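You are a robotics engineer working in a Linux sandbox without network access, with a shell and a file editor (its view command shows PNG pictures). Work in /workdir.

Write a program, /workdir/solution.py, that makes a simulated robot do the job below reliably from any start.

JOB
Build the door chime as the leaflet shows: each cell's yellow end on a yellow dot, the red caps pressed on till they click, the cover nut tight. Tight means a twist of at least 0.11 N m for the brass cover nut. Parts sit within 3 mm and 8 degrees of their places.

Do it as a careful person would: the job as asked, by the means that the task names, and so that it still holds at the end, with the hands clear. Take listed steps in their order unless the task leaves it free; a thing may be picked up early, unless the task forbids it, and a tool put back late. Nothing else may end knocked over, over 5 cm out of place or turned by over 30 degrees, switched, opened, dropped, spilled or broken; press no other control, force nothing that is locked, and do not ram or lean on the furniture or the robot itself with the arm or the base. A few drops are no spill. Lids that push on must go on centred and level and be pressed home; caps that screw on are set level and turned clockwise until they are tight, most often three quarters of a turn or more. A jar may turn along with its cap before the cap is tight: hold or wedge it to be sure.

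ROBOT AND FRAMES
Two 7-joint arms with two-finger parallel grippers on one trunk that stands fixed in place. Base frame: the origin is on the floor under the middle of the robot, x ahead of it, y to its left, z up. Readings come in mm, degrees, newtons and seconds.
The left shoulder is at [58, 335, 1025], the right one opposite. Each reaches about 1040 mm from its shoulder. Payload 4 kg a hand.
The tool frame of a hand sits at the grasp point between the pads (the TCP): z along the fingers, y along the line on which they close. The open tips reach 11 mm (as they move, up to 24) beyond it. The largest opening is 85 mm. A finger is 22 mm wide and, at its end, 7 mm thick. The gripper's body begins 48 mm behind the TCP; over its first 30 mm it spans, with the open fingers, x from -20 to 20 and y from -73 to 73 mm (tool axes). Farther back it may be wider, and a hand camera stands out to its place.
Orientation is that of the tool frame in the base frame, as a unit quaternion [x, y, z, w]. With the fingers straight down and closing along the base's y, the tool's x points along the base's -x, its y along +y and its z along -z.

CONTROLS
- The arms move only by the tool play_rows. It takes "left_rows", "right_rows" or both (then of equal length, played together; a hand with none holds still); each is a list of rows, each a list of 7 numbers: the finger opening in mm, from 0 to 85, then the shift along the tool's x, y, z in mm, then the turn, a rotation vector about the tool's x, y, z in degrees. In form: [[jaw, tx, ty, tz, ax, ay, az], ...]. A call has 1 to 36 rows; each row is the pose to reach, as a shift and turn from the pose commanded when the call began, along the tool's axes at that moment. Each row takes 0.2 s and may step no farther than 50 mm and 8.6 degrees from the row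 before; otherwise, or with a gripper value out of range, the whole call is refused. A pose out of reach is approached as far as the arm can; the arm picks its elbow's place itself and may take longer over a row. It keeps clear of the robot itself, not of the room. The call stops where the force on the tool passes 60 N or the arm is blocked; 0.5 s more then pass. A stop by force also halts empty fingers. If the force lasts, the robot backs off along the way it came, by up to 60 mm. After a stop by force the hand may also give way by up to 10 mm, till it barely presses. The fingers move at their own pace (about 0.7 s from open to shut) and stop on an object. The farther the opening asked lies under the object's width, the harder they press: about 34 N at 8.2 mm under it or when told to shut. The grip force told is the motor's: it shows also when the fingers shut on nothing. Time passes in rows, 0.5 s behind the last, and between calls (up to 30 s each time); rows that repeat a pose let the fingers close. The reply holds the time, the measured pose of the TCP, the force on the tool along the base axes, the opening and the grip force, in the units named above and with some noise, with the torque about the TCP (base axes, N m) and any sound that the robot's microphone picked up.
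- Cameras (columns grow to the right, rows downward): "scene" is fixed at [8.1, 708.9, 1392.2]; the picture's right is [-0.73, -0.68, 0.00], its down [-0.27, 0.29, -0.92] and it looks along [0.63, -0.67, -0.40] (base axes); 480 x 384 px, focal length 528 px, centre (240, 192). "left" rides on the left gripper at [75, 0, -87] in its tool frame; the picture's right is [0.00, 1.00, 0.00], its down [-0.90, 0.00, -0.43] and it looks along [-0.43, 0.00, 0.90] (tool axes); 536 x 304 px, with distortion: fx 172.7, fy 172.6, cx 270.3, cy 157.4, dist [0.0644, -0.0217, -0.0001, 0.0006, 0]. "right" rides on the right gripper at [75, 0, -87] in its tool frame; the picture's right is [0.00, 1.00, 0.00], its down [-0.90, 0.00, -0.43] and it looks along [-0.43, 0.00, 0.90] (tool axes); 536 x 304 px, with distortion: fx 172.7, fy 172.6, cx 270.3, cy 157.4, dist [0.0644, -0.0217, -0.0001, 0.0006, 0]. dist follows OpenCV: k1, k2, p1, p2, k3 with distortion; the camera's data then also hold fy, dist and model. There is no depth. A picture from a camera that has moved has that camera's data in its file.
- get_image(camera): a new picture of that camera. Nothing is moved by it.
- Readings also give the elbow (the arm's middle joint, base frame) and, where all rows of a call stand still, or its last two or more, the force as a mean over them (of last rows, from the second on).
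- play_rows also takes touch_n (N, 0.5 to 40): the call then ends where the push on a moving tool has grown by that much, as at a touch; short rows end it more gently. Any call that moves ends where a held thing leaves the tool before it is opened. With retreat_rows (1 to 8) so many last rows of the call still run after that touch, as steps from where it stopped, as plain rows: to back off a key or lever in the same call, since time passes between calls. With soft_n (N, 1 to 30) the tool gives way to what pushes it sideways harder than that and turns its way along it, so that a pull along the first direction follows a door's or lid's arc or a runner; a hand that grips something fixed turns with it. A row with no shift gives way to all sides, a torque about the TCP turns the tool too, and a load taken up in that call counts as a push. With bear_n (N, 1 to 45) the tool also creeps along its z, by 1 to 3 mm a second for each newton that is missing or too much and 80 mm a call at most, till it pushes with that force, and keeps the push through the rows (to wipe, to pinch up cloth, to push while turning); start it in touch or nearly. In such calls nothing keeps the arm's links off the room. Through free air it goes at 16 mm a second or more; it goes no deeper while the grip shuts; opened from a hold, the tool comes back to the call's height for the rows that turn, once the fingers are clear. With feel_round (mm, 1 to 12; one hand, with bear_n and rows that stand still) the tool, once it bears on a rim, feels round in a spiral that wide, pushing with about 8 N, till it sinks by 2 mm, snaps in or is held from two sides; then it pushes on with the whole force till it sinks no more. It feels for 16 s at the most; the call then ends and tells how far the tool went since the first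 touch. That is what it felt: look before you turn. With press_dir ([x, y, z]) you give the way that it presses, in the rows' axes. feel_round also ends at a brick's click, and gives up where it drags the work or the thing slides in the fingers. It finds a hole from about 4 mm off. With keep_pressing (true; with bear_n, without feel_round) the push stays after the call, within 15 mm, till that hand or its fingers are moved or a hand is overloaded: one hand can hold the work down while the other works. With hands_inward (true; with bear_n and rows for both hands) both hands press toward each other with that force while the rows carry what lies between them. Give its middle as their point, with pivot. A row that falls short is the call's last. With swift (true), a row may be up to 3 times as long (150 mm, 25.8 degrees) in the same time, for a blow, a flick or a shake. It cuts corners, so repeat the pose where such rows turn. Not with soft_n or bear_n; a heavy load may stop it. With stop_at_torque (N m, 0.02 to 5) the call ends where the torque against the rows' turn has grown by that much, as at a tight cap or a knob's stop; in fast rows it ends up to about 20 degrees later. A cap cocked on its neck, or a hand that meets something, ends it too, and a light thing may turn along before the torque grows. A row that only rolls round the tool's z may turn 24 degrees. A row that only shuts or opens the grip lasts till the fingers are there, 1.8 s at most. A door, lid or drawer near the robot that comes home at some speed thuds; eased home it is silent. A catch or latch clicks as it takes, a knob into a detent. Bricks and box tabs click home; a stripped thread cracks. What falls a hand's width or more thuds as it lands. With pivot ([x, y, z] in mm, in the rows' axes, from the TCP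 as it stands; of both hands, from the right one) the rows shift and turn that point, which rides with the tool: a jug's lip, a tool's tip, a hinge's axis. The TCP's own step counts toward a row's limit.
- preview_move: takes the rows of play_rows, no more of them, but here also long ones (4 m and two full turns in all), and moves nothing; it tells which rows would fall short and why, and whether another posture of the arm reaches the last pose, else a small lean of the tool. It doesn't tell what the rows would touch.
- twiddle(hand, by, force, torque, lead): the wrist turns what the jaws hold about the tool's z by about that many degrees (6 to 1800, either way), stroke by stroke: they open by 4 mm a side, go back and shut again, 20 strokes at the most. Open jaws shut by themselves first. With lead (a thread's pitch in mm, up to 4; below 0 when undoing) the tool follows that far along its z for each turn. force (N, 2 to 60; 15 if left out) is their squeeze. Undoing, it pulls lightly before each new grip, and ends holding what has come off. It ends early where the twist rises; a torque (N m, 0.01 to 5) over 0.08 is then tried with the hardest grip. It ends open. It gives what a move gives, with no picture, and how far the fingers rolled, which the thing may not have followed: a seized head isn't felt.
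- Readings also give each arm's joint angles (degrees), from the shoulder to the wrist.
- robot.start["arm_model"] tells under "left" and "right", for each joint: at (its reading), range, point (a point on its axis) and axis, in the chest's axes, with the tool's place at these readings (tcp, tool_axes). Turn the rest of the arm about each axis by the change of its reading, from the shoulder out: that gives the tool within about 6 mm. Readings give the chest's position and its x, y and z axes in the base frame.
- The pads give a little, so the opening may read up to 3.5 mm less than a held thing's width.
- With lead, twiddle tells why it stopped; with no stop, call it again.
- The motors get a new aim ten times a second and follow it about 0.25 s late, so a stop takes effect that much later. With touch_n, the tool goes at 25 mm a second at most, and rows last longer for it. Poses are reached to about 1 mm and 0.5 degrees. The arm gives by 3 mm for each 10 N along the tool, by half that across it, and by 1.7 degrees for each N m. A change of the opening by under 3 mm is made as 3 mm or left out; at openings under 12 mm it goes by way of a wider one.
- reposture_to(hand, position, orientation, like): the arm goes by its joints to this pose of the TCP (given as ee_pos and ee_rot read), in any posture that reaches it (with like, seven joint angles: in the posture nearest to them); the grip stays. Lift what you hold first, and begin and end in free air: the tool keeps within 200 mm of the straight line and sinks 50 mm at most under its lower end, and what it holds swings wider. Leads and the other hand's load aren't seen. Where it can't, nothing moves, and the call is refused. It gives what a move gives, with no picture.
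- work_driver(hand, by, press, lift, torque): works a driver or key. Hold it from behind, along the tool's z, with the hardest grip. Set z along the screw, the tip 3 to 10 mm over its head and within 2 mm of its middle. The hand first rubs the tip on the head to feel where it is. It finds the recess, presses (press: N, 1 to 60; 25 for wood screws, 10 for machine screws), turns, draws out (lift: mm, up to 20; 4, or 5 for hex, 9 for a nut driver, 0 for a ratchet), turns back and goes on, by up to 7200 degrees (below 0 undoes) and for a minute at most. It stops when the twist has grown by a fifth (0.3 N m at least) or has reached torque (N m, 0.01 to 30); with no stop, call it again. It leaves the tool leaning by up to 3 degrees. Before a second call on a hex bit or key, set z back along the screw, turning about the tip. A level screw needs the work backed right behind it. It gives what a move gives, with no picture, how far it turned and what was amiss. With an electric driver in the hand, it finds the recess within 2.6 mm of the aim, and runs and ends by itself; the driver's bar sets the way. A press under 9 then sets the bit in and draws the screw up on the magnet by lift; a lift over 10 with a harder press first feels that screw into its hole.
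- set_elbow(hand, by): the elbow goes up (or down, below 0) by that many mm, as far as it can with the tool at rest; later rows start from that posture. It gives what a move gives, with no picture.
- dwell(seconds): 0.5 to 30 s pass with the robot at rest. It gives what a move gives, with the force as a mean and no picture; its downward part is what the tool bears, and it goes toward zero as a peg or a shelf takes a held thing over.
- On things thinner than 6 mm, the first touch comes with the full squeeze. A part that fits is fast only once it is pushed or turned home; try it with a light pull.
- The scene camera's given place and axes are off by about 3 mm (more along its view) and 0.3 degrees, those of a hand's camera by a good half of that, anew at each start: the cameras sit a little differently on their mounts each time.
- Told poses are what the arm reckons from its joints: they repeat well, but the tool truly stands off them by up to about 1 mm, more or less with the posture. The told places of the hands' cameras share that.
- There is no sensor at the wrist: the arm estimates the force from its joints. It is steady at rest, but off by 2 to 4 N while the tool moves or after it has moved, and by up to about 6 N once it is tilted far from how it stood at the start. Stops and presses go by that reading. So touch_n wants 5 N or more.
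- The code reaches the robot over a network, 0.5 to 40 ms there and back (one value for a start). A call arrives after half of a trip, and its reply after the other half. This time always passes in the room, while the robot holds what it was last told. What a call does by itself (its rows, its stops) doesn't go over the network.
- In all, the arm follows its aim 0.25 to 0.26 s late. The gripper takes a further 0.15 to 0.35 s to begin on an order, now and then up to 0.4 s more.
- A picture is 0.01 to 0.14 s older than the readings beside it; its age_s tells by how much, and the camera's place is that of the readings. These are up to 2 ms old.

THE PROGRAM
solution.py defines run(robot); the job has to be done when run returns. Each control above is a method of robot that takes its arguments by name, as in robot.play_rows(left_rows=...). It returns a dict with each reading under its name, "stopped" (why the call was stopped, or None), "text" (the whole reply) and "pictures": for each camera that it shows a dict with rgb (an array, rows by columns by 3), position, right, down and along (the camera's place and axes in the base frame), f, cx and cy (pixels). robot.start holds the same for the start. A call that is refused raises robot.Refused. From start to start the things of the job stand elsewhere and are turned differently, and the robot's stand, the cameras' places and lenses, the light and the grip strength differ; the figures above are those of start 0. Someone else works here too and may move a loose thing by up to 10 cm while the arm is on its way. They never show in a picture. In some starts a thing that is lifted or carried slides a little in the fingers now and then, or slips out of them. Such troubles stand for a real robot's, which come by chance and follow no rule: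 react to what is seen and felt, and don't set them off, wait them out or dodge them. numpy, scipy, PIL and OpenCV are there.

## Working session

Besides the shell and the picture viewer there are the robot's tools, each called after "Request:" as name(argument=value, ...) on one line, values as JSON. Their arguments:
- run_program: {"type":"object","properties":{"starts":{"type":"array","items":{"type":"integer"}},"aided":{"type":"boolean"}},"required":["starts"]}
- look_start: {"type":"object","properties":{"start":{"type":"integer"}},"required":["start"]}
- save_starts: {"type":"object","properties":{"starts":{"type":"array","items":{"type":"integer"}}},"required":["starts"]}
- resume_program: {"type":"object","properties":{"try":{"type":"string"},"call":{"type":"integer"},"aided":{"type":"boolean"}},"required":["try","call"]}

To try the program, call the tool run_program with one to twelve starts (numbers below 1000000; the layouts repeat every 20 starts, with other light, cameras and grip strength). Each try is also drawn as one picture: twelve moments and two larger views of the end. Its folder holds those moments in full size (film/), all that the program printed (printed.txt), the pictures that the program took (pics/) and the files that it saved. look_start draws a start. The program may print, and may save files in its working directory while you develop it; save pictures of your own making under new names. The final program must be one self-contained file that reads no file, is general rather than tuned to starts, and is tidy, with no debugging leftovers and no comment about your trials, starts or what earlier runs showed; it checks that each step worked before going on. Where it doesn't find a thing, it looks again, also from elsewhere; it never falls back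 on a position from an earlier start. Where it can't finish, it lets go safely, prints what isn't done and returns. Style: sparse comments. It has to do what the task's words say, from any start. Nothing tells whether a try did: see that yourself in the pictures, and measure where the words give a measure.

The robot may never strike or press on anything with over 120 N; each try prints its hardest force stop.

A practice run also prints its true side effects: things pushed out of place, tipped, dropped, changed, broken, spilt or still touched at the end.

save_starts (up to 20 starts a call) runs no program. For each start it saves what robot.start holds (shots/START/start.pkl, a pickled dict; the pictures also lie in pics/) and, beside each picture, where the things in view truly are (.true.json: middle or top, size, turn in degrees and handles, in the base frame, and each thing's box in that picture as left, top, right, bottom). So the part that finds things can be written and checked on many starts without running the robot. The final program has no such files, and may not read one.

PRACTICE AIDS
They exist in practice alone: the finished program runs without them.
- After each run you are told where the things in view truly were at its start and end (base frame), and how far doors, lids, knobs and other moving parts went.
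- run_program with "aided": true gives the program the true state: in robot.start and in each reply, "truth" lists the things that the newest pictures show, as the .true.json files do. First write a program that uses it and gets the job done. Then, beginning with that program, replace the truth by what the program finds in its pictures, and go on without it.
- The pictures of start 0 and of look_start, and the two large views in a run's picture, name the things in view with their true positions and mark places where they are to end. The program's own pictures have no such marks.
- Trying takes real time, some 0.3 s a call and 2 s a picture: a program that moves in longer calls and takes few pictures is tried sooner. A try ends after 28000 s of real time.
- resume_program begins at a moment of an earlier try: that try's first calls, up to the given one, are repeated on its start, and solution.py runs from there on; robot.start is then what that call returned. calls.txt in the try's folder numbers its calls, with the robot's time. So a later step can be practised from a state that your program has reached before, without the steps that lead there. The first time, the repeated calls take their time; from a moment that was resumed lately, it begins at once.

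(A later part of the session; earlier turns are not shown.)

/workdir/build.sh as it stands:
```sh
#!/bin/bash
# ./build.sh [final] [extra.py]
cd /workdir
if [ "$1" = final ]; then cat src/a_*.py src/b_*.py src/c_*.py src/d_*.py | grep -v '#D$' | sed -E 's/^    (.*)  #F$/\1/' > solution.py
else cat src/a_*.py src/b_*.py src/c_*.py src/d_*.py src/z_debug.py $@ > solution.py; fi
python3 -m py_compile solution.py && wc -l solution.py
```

```bash
cd /workdir && sed -n 255,530p src/d_job.py
```

```text
        return [apply(T, box(length, 0, 100, height, 0, -width / 2)) for T, (length, width, height) in self.leaflets]

    def on_bench(self, T):
        u, v, _ = apply(inv(self.bench), T[:3, 3])
        return abs(u) < WALL and EDGE + 3 < v < BACK

    def spot(self, view, part, centre, radius):
        """Sightings of loose parts of this kind: those on the bench and on no other known thing."""
        solids = [solids_of(PLATE, self.chime)] + [solids_of(p, self.chime @ T) for p, T in self.built]
        solids += [solids_of(p, T) for p in KIT if p.size[0] > part.size[0] for T in self.likely(p)]
        free = view.without(solids + self.pages())
        fits = []
        for fit in sightings(view, part, centre, radius):
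            middle = apply(fit.pose, [[[0, 0, part.size[2] / 2]]])
            ring = apply(fit.pose, cylinder(part.size[0] + 24, 0, 0))
            if free.colours_at(middle)[1].all() and (part.period or share(free, "wood", ring) > 0.5):
                fits.append(fit)
        return [fit for fit in fits if self.on_bench(fit.pose)]

    def survey(self, views, part):
        """Where the views show parts of this kind, the surest first."""
        heaps = []
        for view in views:
            centre = np.r_[apply(view.tool, [-30, 0, 0])[:2], self.chime[2, 3] + part.rest]
            for fit in self.spot(view, part, centre, 240):
                heap = next((h for h in heaps if apart(h[0].pose, fit.pose) < 12), [])
                if not heap:
                    heaps.append(heap)
                heap.append(fit)

        def trust(heap):
            return sum(fit.score ** 2 for fit in heap)

        heaps = sorted((heap for heap in heaps if trust(heap) > 0.45), key=trust, reverse=True)
        log("stock", part.name, [(np.round(h[0].pose[:2, 3]).tolist(), [round(f.score, 1) for f in h]) for h in heaps])  #D
        return [max(heap, key=lambda fit: fit.support * fit.score).pose for heap in heaps]

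    def prepare(self):
        self.park(self.left)
        self.sides = self.read_dots(self.calibrate(self.right))
        self.bench = self.chime
        views = self.overviews(self.right)
        self.calibrate(self.left)
        if apart(self.left.chime, self.chime) > 6:
            self.chime = self.right.chime = raised(self.left.chime, self.chime[2, 3] - self.left.chime[2, 3])
        views += self.overviews(self.left)
        self.find_leaflets(views)
        for part in KIT:
            self.loose[part] = self.survey(views, part)
        self.racks = [(T, (max(p.size[0], 80), 60, 3)) for p in KIT if p.rest for T in self.likely(p)]
        self.homes = {p: T for p in KIT if p.size[0] > 100 for T in self.likely(p)}
        self.todo = self.steps()

    def search(self, part, shift):
        for hand in sorted((self.left, self.right), key=lambda hand: hand is not self.active):
            self.loose[part] = self.survey(self.overviews(hand, shift), part)
            if self.loose[part]:
                return
        for u in (0, -150, 150, -300, 290):
            if self.recover(part, self.bench @ pose(u + shift, -20)):
                return

    # ------------------------------------------------------------ taking a part

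    def plan(self, hand, part, T, seat):
        """The best grip for taking the part from T to its seat, and what it costs."""
        options = []
        for roll, pitch in product((0,) if part.period else (0, 7, -7), (0, 4, 8, 13, -4, -8)):
            grips = [part.grip(yaw, pitch, roll) for yaw in part.turns]
            lean = 2.5 * abs(pitch) + 5 * abs(roll)
            taking = [T @ G for G in grips]
            placing = np.array([hand.strain(self.chime @ seat @ G) for G in grips])
            cost = (self.crowding(taking, part.opening, T) + [hand.strain(H) for H in taking]
                    + (placing if part.period == 360 else placing.min()) + lean)
            options.append((cost.min() + 4 * (hand is not self.active), grips[cost.argmin()]))
            if cost.min() < lean + 10:
                break
        return min(options, key=lambda option: option[0])

    def fetch(self, part, seat):
        """Takes the handiest loose part of this kind. Returns the hand, or None if the part has gone."""
        cost, G, hand, T = min(((*self.plan(hand, part, T, seat), hand, T) for T in self.likely(part)
                                for hand in (self.left, self.right)), key=lambda option: option[0])
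        log("plan", part.name, hand.side, cost, (inv(self.chime) @ T)[:3, 3], untwist(G))  #D
        TAG[0] = "hover " + part.name  #D
        self.use(hand)
        if part is COVER:
            self.watch(hand, hand.facing(hand.chime))
        self.travel(hand, raised(T @ G, part.size[2] - part.tips + 22), jaw=part.opening)
        now = self.identify(hand.look(), part, T)
        self.loose[part] = [P for P in self.loose[part] if P is not T]
        if now is None:
            self.recover(part, T)
            return None
        if apart(now, T) > 8 or abs(wrap(yaw_of(now) - yaw_of(T))) > 10:
            self.loose[part].insert(0, now)
            return None
        self.left.clicks = self.right.clicks = 0
        self.misses.append(now @ G)
        self.grasp(hand, part, now, G)
        return hand

    def identify(self, view, part, T):
        """The part that was last seen at T, as it lies now."""
        others = [P for P in self.likely(part) if P is not T]
        for radius in (20, 130):
            fits = [fit for fit in self.spot(view, part, T[:3, 3], radius)
                    if all(apart(fit.pose, P) > 10 for P in others)]
            if not fits and radius == 20:
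                fits = [fit for fit in [lying([view], part, T)] if fit.score > 0.6 and shows(view, part, fit.pose)]
            if fits:
                now = max(fits, key=lambda fit: fit.score - apart(fit.pose, T) / 500).pose
                log("seen", untwist(inv(T) @ now), [f.score for f in fits])  #D
                if part.period != 360:
                    turn = wrap(yaw_of(now) - yaw_of(T), part.period) if part.period else 0
                    now = pose(*now[:3, 3], yaw_of(T) + turn)
                return now
        log("not seen")  #D
        return T if T is self.measured else None

    def grasp(self, hand, part, T, G, short=3):
        """Takes the part, if the fingers get down to within so much of where they should be."""
        goal = hand.leaned(T @ G)
        goal = raised(goal, 0.2 * tilt_of(inv(T @ G) @ goal))
        hand.move(hand.leaned(raised(goal, part.size[2] - part.tips + 4)))
        self.touch(hand, goal, step=10 if short == 3 else 3)
        if hand.at[2, 3] - goal[2, 3] < short:
            hand.set_jaw(part.width - part.squeeze)
        if not hand.holds(part) or hand.jaw > part.width:
            hand.set_jaw(part.opening)
            hand.rise(part.size[2] + 20)
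            raise Slipped
        # The pads centre the part and square it to themselves; a long part keeps most of its roll.
        G = inv(T) @ hand.at @ pose(z=-TIPS)
        turn = pose(yaw=yaw_of(G) - (wrap(yaw_of(G), 180) if part.period else 0))
        x, _, z, roll, pitch, _ = untwist(inv(turn) @ G)
        G = twist([x, 0, z, 0.7 * roll if part.play[3] else 0, pitch, 0]) @ pose(z=TIPS)
        hand.load, hand.origin, hand.grip = part, hand.at, turn @ G if part.period else G
        self.misses.clear()
        hand.rise(12, step=6)

    def lay(self, hand, goal):
        """Sets what the fingers hold down, by touch, with the hand near goal."""
        log("PUT BACK")  #D
        self.travel(hand, raised(goal, 20), above=15)
        self.touch(hand, raised(goal, -5), slack=12, step=3)
        height = hand.load.size[2] if hand.load else 15
        hand.set_jaw(hand.gap + 12)
        hand.rise(height + 20)

    # ------------------------------------------------------------ getting a dropped part back

    def inspect(self, part, place, radius):
        """Views a place from four sides. Returns the views and the pose of a stray part there, or None."""
        u, v, _ = apply(inv(self.bench), place[:3, 3])
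        over = self.bench @ pose(np.clip(u, -380, 300), np.clip(v, -60, LANE), 100 + part.size[0] / 4)
        hand = min((self.left, self.right), key=lambda hand: hand.strain(hand.facing(over)) + 20 * (hand is not self.active))
        self.use(hand)
        kinds = (part, *LOOKALIKES.get(part, ()))
        views = []
        for k in sorted(range(4), reverse=bool(hand.roll(hand.aim) > 170)):
            self.travel(hand, hand.facing(over) @ pose(yaw=hand.sign * 90 * k) @ pose(-15), above=15, jaw=85)
            TAG[0] = "stray " + part.name  #D
            views.append(hand.look())
        if abs(u) < 130 and part is not COVER:
            self.track(hand, views[0])
        known = [solids_of(p, self.chime @ seat, 0.5) for p, seat in self.built if p in kinds]
        known += [solids_of(p, T) for p in kinds for T in self.likely(p)]
        views = [view.without(known + self.pages()) for view in views]
        pickle.dump((part.name, views[0].n, known + self.pages(), np.r_[place[:2, 3], hand.chime[2, 3]], radius), open(f"i{views[0].n:03d}.pkl", "wb"))  #D
        found = locate(views, part, np.r_[place[:2, 3], hand.chime[2, 3]], radius)
        return views, next((T for T in found if self.on_bench(T) and self.borne(part, T)), None)

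    def borne(self, part, T):
        """Whether a part at T would lie on the bench or against something known."""
        middle = apply(T, [0, 0, part.size[2] / 2])
        nearest = min(distances(middle, *box) for box in self.obstacles() + self.racks)
        return middle[2] - self.chime[2, 3] < max(part.size[1:]) / 2 + 4 or nearest < np.linalg.norm(part.size) / 2 + 10

    def resting(self, views, part, T):
        """The part's pose if it lies at T ready to be taken: upright, on the bench or its rack. Else None."""
        length, _, height = part.size
        x, y, z = apply(T, [0, 0, height / 2]) - [0, 0, height / 2]
        level = min(self.active.chime[2, 3] + np.array([0, part.rest]), key=lambda level: abs(level - z))
        fit = lying(views, part, pose(x, y, level, yaw_of(T)), 3)
        off_base = distances(solids_of(part, fit.pose, -1), self.chime, (*PLATE.size[:2], 200)).min() > 1
        crowded = self.crowding([fit.pose @ part.grip(yaw, 0) for yaw in part.turns], part.opening, None).min()
        log("resting", z - level, tilt_of(T), T[2, 0] * length / 2, fit.score, off_base, crowded)  #D
        flat = tilt_of(T) < 20 and abs(z - level) < 2.5 + length / 100 and abs(T[2, 0]) * length < 8
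        return fit.pose if flat and off_base and crowded < 100 and fit.score > 0.4 else None

    def ways_to_hold(self, part, T):
        """For a part that lies anyhow at T: stand-ins for it, their poses, the turn that rights each, and a cost."""
        length, width, height = part.size
        if part is COVER:
            yield from ((replace(part, grip_x=5 * k), T @ pose(yaw=90 + 90 * k), pose(), 0) for k in (-1, 1))
            return
        roll = roll_of(T)
        c, s = np.abs([np.cos(np.radians(roll)), np.sin(np.radians(roll))])
        face, across, tall = (width, height)[int(s > c)], width * c + height * s, width * s + height * c
        if part is CELL or not part.period:
            across, tall = face, (height, width)[int(s > c)]
        middle = pose(*apply(T, [0, 0, height / 2]), yaw_of(T))
        middle = middle @ pitched(np.clip(-np.degrees(np.arcsin(T[2, 0])), -20, 20) * bool(part.period))
        tipped = abs(roll) > 45
        for yaw in range(0, 360, 180 if length > 100 else 90 if part.period or s > c else 15):
            P = middle @ pose(0, 0, -tall / 2, yaw)
            shape = replace(part, size=(length, across, tall), width=face, spare=across - face + 2,
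                            tips=min(part.tips, tall - 12) if part is COIL else part.tips)
            tip, cost = rolled(28 * tipped * (length > 100) * np.sign(P[:3, 1] @ T[:3, 2])), 40 * tipped
            if yaw % 180 and (part.period or tipped):
                shape = replace(part, size=(across, length, tall), width=length, tips=min(part.tips, 4))
                # Held like this it can be set up: the end on the camera's side will be the top.
                if tipped and (P[:3, 0] @ T[:3, 2] < 0.5 or part not in (CAP, COIL, NUT)):
                    tip, cost = pitched(73), 0
                elif part.period:
                    cost += 20
            for x in np.arange(-3, 4) * min(shape.size[0] / 8, 20):
                yield replace(shape, grip_x=x), P, tip, cost + 20 * abs(x + 3.5 * (tip[0, 2] > 0)) / shape.size[0]

    def set_down(self, hand, part, tip):
        """The hand's pose that lays its load, tipped like this, where it came from or on a roomy spot."""
        load, H = hand.outline(), tip @ hand.grip
        H = raised(H, 0.5 - apply(H, np.vstack([load, envelope(hand.load.width)]))[:, 2].min())
        spots = [self.bench @ pose(u, v) for u in range(-300, 220, 25) for v in (-95, -75, -55, -35)]
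        goals = [T @ pose(yaw=yaw) @ H for T in spots for yaw in range(0, 360, 18)]
        if part in self.homes:
            goals = [self.homes[part] @ pose(yaw=yaw) @ H for yaw in (0, 180)]
        points = np.array([apply(H, load) for H in goals])
        room = [distances(points, T, size).min(1) for T, size in self.obstacles() + self.racks]
        room = np.min(room + [np.maximum(apply(inv(self.bench), points)[..., 1].min(1) - EDGE, 0) / 2], axis=0)
        costs = 900 / (room + 3) + self.crowding(goals, hand.load.opening, None) + [hand.strain(H) for H in goals]
        costs += self.random.uniform(0, 4, len(goals)) + np.maximum(list(map(self.wrist_out, goals)), 280) - 280
        log("release", costs.min(), room[costs.argmin()], untwist(inv(self.bench) @ goals[costs.argmin()])[:3], hand.roll(goals[costs.argmin()]), tilt_of(goals[costs.argmin()]))  #D
        return goals[costs.argmin()]

    def retrieve(self, hand, part, T):
        """Picks up a part however it lies and lays it down, turned towards upright."""
        options = []
        for shape, P, tip, cost in self.ways_to_hold(part, T):
            length, _, height = shape.size
            highest = height - 2 if shape.width != part.size[0] or part is not COIL else height / 2 - 6
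            if part is CELL and length > 20 or not part.period and tilt_of(T) > 45:
                highest = height / 2 + 2.5
            for tips in np.arange(shape.tips, highest, 1.5):
                G = replace(shape, tips=tips).grip(0, 15 * (tip[0, 2] > 0))
                H = P @ G
                effort = cost + 3 * (tips - shape.tips) + hand.strain(H) + self.crowding([H], shape.opening - 2, None)[0]
                options.append((effort, replace(shape, tips=tips), P, G, tip, highest - tips + 0.5))
        cost, shape, P, G, tip, short = min(options, key=lambda option: option[0])
        log("RETRIEVE", part.name, cost, shape.width, shape.spare, shape.tips, shape.grip_x, short, tilt_of(tip), untwist(inv(self.chime) @ P))  #D
        if cost > 150 and self.misses:
            self.misses.clear()
            return self.nudge(hand, part, T)
        self.misses.append(P @ G)
        self.travel(hand, raised(P @ G, shape.size[2] - shape.tips + 22), above=15, jaw=shape.opening - 2)
        self.grasp(hand, shape, P, G, short)
        self.lay(hand, self.set_down(hand, part, tip))

    def nudge(self, hand, part, T):
        """Draws a part that cannot be gripped towards more room, with the fingertips on its top."""
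        radius = min(part.size[1:]) / 2
        middle = apply(T, [0, 0, part.size[2] / 2])
        starts = [pose(*middle + [0, 0, radius + TIPS], yaw) @ pose(x, y)
                  for yaw in range(0, 360, 30) for x in (-7, 0, 7) for y in (-4, 0, 4)]
        options = []
        for angle in np.radians(np.arange(0, 360, 15)):
            way = np.outer([0, 5, 10, 15, 20], [np.cos(angle), np.sin(angle), 0])
            room = np.min([distances(middle + way, *box) for box in self.obstacles() if box[0][2, 3] + box[1][2] > middle[2]], axis=0)
            costs = sum(self.crowding([pose(*shift) @ H for H in starts], 0, None) for shift in way[::2])
            costs += [hand.strain(H) + 3 * apart(H, pose(*middle)) for H in starts]
            options.append((costs.min() + 1000 * np.sum(1 / (room + 1)) + self.random.uniform(0, 30), starts[costs.argmin()], way[-1]))
        cost, H, shift = min(options, key=lambda option: option[0])
        log("NUDGE", cost, untwist(inv(self.chime) @ H), self.chime[:3, :3].T @ shift)  #D
        self.travel(hand, raised(H, 20), above=15, jaw=0)
        self.touch(hand, raised(H, -5), slack=12, force=5, step=2)
```

```bash
cd /workdir && cat src/c_hand.py && cat xinj.py && cat src/z_debug.py
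```

```text
# ---------------------------------------------------------------- the arms

FLIP = np.diag([-1.0, 1.0, -1.0, 1.0])
REACH, WRIST, TIPS = 722.0, 310.0, 24.0


def raised(T, by):
    return pose(z=by) @ T


def posed(coordinates):
    return pose(*coordinates[:3], coordinates[6]) @ twist(np.r_[0, 0, 0, coordinates[3:6]])


def envelope(gap):
    """Points on the outside of a hand: fingers, knuckles, body, wrist and camera."""
    g, t = gap / 2, tip_reach(gap)
    parts = [box(l, 2 * w, z, z) for l in (0, 22) for w, z in ((g, -t), (g + 7, -t), (g + 12, 12 - t))]
    parts += [box(30, 2 * g + 64, 42 - t, 42 - t), box(40, g + 104, 50, 75)]
    parts += [cylinder(90 if z < 300 else 112, z, z)[::4] for z in range(90, 400, 40)]
    parts += [box(40, w, 70, 115, -78) for w in (0, 124)]
    return np.vstack(parts)


class Slipped(Exception):
    pass


class Hand:
    """One arm. Its poses are the TCP's, with z up the fingers and x away from the camera."""

    def __init__(self, robot, side):
        self.robot, self.side = robot, side
        self.sign = 1 if side == "left" else -1
        self.shoulder = np.array(robot.start["chest position"]) + [58, 335 * self.sign, 0]
        self.clicks = 0
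        self.read(robot.start)
        self.aim, self.jaw = self.at, 85.0
        self.mount, self.wood, self.chime = np.zeros(6), None, None
        self.load = self.grip = self.origin = None

    def read(self, reply):
        tool = np.eye(4)
        tool[:3, :3] = Rotation.from_quat(reply[self.side + "_ee_rot"]).as_matrix()
        tool[:3, 3] = reply[self.side + "_ee_pos"]
        self.at = tool @ FLIP
        self.gap = reply[self.side + "_opening"]
        self.squeeze = reply[self.side + "_grasp_force"]
        self.force = np.array(reply[self.side + "_ft_force"])
        self.elbow = np.array(reply[self.side + "_elbow"])
        self.joints = np.array(reply[self.side + "_joint angles"])
        self.clicks += any(line.startswith("heard") and ("snap" in line or "click" in line)
                           for line in reply["text"].splitlines())

    def holds(self, part):
        return (self.squeeze > 2 or self.gap > self.jaw + 3) and -5.5 < self.gap - part.width < part.spare

    def outline(self):
        """Points on the load, in the hand's frame."""
        length, width, height = self.load.size
        return apply(inv(self.grip), np.vstack([box(k * length, width, 0, height) for k in (1, 0.7, 0.4, 0.1)]))

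    def pinches(self):
        return self.squeeze > 2 and self.gap > 2

    def look(self):
        reply = self.robot.get_image(camera=self.side)
        view = View(reply["pictures"][self.side], self.mount, self.at @ FLIP, self.gap, self.wood)
        if self.wood is None:
            self.wood = view.wood
        keep(self, reply, view)  #D
        return view

    def slack(self, H):
        return REACH - np.linalg.norm(apply(H, [0, 0, WRIST]) - self.shoulder)

    def bearing(self, H):
        return np.degrees(np.arctan2(H[1, 3] - self.shoulder[1], H[0, 3] - self.shoulder[0]))

    def roll(self, H):
        """How far the last joint stands from its outer stop; it goes from about -10 to 335."""
        return wrap(self.sign * (yaw_of(H) - self.bearing(H)) - 160) + 160

    def strain(self, H):
        """A cost for a pose: out of reach, across the trunk, near the wrist's stops."""
        roll, bearing = self.roll(H), np.radians(self.bearing(H))
        wrist_out = H[:2, 2] @ [np.cos(bearing), np.sin(bearing)]
        steep = max(0, tilt_of(H) - 25) / 30
        return (2 * max(0, -self.slack(raised(H, 25)), self.slack(H) - 400) + max(0, -self.sign * H[1, 3] - 130)
                + 0.5 * max(0, 10 - roll, roll - 320) + 8 * max(0, -5 - roll, roll - 330)
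                + steep * max(0, 200 * abs(wrist_out + 0.4) - 30, 60 - roll, roll - 250) + abs(self.coordinates(H)[6]) / 30)

    def facing(self, H, yaw=0.0):
        """An upright pose at H's place, as near to this yaw as the last joint likes."""
        roll = wrap(self.sign * (yaw - self.bearing(H)) - 80) + 80
        return pose(*H[:3, 3], self.bearing(H) + self.sign * max(roll, 30))

    def leaned(self, H):
        """H, leaning outwards about the fingertips as little as brings it within reach."""
        b = np.radians(self.bearing(H))
        axis = H[:3, :3].T @ [np.sin(b), -np.cos(b), 0]
        for angle in np.arange(0, 25, 0.5):
            leaning = H @ pose(z=-TIPS) @ twist(np.r_[0, 0, 0, axis * angle]) @ pose(z=TIPS)
            if self.slack(leaning) >= 0:
                break
        return leaning

    def coordinates(self, H):
        yaw = self.bearing(H) + self.sign * self.roll(H)
        return np.r_[H[:3, 3], untwist(inv(pose(*H[:3, 3], yaw)) @ H)[3:], yaw]

    def steps(self, start, goals, step):
        """The coordinates of the rows that lead from start through the goals."""
        points = [self.coordinates(start)]
        for goal in goals:
            a, b = points[-1], self.coordinates(goal)
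            far, turn = np.linalg.norm((b - a)[:3]), np.linalg.norm((b - a)[3:6]) + abs(b[6] - a[6])
            if far > 0.02 or turn > 0.02 or len(points) == 1:
                points += list(np.linspace(a, b, 1 + int(np.ceil(max(far / step, turn / 8, 1) - 1e-3)))[1:])
        return points

    def move(self, *goals, jaw=None, step=45.0, rest=0, wary=False, **options):
        """Goes through the poses and stays for rest rows; if wary, in short legs that keep the elbow up.

        Returns why it stopped, or None."""
        self.jaw = self.jaw if jaw is None else float(np.clip(jaw, 0, 85))
        points = self.steps(self.aim, goals or [self.aim], step)
        points += points[-1:] * rest
        while len(points) > 1:
            count = int(np.cumprod([abs(p[6] - points[0][6]) < 170 for p in points[1:7 if wary else 37]]).sum())
            way = [posed(p) for p in points[1:count + 1]]
            rows = [[self.jaw, *map(float, untwist(FLIP @ inv(self.aim) @ H @ FLIP))] for H in way]
            reply = self.robot.play_rows(**{self.side + "_rows": rows}, **options)
            self.read(reply)
            miss = untwist(inv(way[-1]) @ self.at)
            trace(self, way[-1], reply, options)  #D
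            if self.load and not self.holds(self.load):
                self.aim, self.load = self.at, None
                raise Slipped
            if reply["stopped"]:
                self.aim = self.at
                return reply["stopped"]
            if np.linalg.norm(self.force) > 10:
                self.aim = way[-1]
            else:
                self.aim = self.at if np.abs(miss).max() > 2.5 else way[-1] @ twist(miss / 2)
                if np.linalg.norm(miss[:3]) > 15 or np.linalg.norm(miss[3:]) > 8:
                    return "the arm fell short"
            if wary:
                self.raise_elbow()
            points = [self.coordinates(self.aim)] + points[count:] * (count + 1 < len(points))
        return None

    def splay(self):
        """How far the elbow stands out of the upright plane through shoulder and wrist."""
        x, y, _ = apply(self.at, [0, 0, WRIST]) - self.shoulder
        return self.sign * (self.elbow - self.shoulder) @ [-y, x, 0] / np.hypot(x, y)

    def raise_elbow(self):
        """Keeps the elbow away from the walls."""
        if self.splay() > 45:
            self.follow(self.robot.set_elbow(hand=self.side, by=200))

    def wound_up(self):
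        return self.splay() > 110 or np.abs(self.joints[[0, 2, 4]]).max() > 135

    def unwind(self):
        """Brings the joints back to an upright posture, with the tool where it is."""
        tool = self.at @ FLIP
        like = [-self.sign * self.bearing(self.at), 15, 0, 80, 0, 85, 170 - self.roll(self.at)]
        self.follow(self.robot.reposture_to(hand=self.side, position=tool[:3, 3].tolist(), like=list(map(float, like)),
                                            orientation=Rotation.from_matrix(tool[:3, :3]).as_quat().tolist()))

    def follow(self, reply):
        self.read(reply)
        self.aim = self.at
        trace(self, self.aim, reply, "FOLLOW")  #D

    def set_jaw(self, jaw):
        self.load = None
        self.move(jaw=jaw, rest=2)

    def rise(self, by, **options):
        return self.move(self.leaned(raised(self.aim, by)), **options)

    def twiddle(self, by, torque):
        """Turns a nut clockwise. Tells whether the twist rose to the torque."""
        reply = self.robot.twiddle(hand=self.side, by=by, force=15, torque=torque, lead=1.0)
        self.follow(reply)
        self.jaw = self.gap
        return "rose to the torque" in (reply["stopped"] or "")

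import random
class Proxy:
    """practice only: opens the fingers in mid-carry"""
    def __init__(s, r): s.r = r; s.job = None; s.arm = False; s.rng = random.Random(int(r.start['pictures']['scene']['rgb'].astype(int).sum())); s.over = 0.0
    def __getattr__(s, n): return getattr(s.r, n)
    def play_rows(s, **k):
        key = next(n for n in k if n.endswith('_rows')); h = s.job and s.job.active
        if s.arm and h and h.load and len(k[key]) > 5 and 'touch_n' not in k:
            P = [apply(inv(h.chime) @ h.aim @ FLIP @ twist(r[1:]) @ FLIP, [0, 0, 0]) for r in k[key]]
            o = apply(inv(h.chime), h.origin[:3, 3]); idx = [i for i, p in enumerate(P[:-2]) if i > 0 and np.linalg.norm(p - o) < 210] or [1]
            on = [i for i in idx if abs(P[i][0]) < 150 and abs(P[i][1]) < 70]
            i = max(s.rng.choice(on if on and s.rng.random() < s.over else idx) - 2, 0); s.arm = False
            log('INJECT', h.load.name, P[i])
            k[key] = [r if n < i else [h.load.width + 8] + r[1:] for n, r in enumerate(k[key])][:i + 5]
        return s.r.play_rows(**k)
RATE = {'cell': 0.15, 'grommet': 0.25, 'cap': 0.3, 'coil': 0.5, 'clamp': 0.4, 'long bar': 0.3, 'short bar': 0.3, 'cover': 0.4, 'nut': 0.5}
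_fetch, _run, _install = Job.fetch, run, Job.install
def fetch(self, part, seat):
    hand = _fetch(self, part, seat)
    if hand is not None:
        self.robot.job = self
        self.robot.arm = self.fresh and self.robot.rng.random() < RATE[part.name]; self.fresh = False
    return hand
def install(self, part, seat):
    self.fresh = True
    _install(self, part, seat)
Job.fetch, Job.install = fetch, install
def run(robot): _run(Proxy(robot))


import pickle, time, sys
np.set_printoptions(precision=2, suppress=True, linewidth=220)
_t0 = time.time(); _n = [0, 0]; TAG = ['']; _f = open('log.txt', 'w')
def log(*a):
    print(f"[{time.time() - _t0:4.0f} c{_n[1]}]", *[round(float(x), 2) if isinstance(x, (float, np.floating)) else x for x in a], file=_f); _f.flush()
def keep(hand, reply, view):
    _n[0] += 1; _n[1] += 1
    d = dict(picture=reply["pictures"][hand.side], mount=hand.mount, tool=view.tool, gap=view.gap, wood=hand.wood, side=hand.side, chime=hand.chime, tag=TAG[0], truth=reply.get('truth'))
    d['picture'] = dict(d['picture']); d['picture']['rgb'] = cv2.imencode('.png', np.ascontiguousarray(d['picture']['rgb']))[1].tobytes()
    pickle.dump(d, open(f"v{_n[0]:03d}.pkl", "wb")); view.n = _n[0]
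    log(f"  view {_n[0]} {hand.side} {TAG[0]}")
def trace(hand, goal, reply, options):
    _n[1] += 1
    C = hand.chime if hand.chime is not None else np.eye(4)
    sound = [l for l in reply["text"].split("\n") if ':' not in l or not l.startswith(('time', 'left', 'right', 'chest', 'head pan', 'stops so far'))]
    log(f"    {hand.side[0]} at", (inv(C) @ hand.at)[:3, 3], f"yaw {yaw_of(hand.at):.0f} tilt {tilt_of(hand.at):.1f} err", C[:3, :3].T @ (hand.at[:3, 3] - goal[:3, 3]), "F", C[:3, :3].T @ hand.force, "gap", hand.gap, hand.squeeze,
        f"j {' '.join('%.0f' % a for a in reply[hand.side + '_joint angles'])} spl {hand.splay():.0f}", options or '', ' | '.join(s[:200].replace('the force on the tool changed by as much as was asked; the commanded pose now lies on the row\'s line, as far along as the tool got', 'TOUCH') for s in sound))
OFF = {}

STATE = None
import io, base64, zlib
class _P(pickle.Pickler):
    def persistent_id(self, o):
        if isinstance(o, Part): return o.name
        if o is _robot[0]: return 'robot'
        if o is Hand: return 'Hand'
class _U(pickle.Unpickler):
    def persistent_load(self, n): return _robot[0] if n == 'robot' else Hand if n == 'Hand' else next(p for p in KIT if p.name == n)
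_robot = [None]
def dump(job, left):
    _robot[0] = job.robot
    d = {k: v for k, v in vars(job).items() if k not in ('left', 'right', 'active', 'robot')}
    f = io.BytesIO(); _P(f).dump((left, d, vars(job.left), vars(job.right), job.active and job.active.side, list(_n)))
    open(f'state{_n[1]}.bin', 'wb').write(f.getvalue())
def restore(job):
    if STATE is None: return 0
    _robot[0] = job.robot
    left, d, l, r, a, n = _U(io.BytesIO(zlib.decompress(base64.b64decode(STATE)))).load()
    vars(job).update(d); vars(job.left).update(l); vars(job.right).update(r); job.active = a and getattr(job, a); _n[:] = n
    return left
_read0, _init0 = Hand.read, Hand.__init__
def _init(self, robot, side):
    if STATE is None: return _init0(self, robot, side)
    self.robot = robot
Hand.__init__ = _init
```

```bash
cd /workdir && ./build.sh && cp -r src src_033
```

```text
1694 solution.py
```

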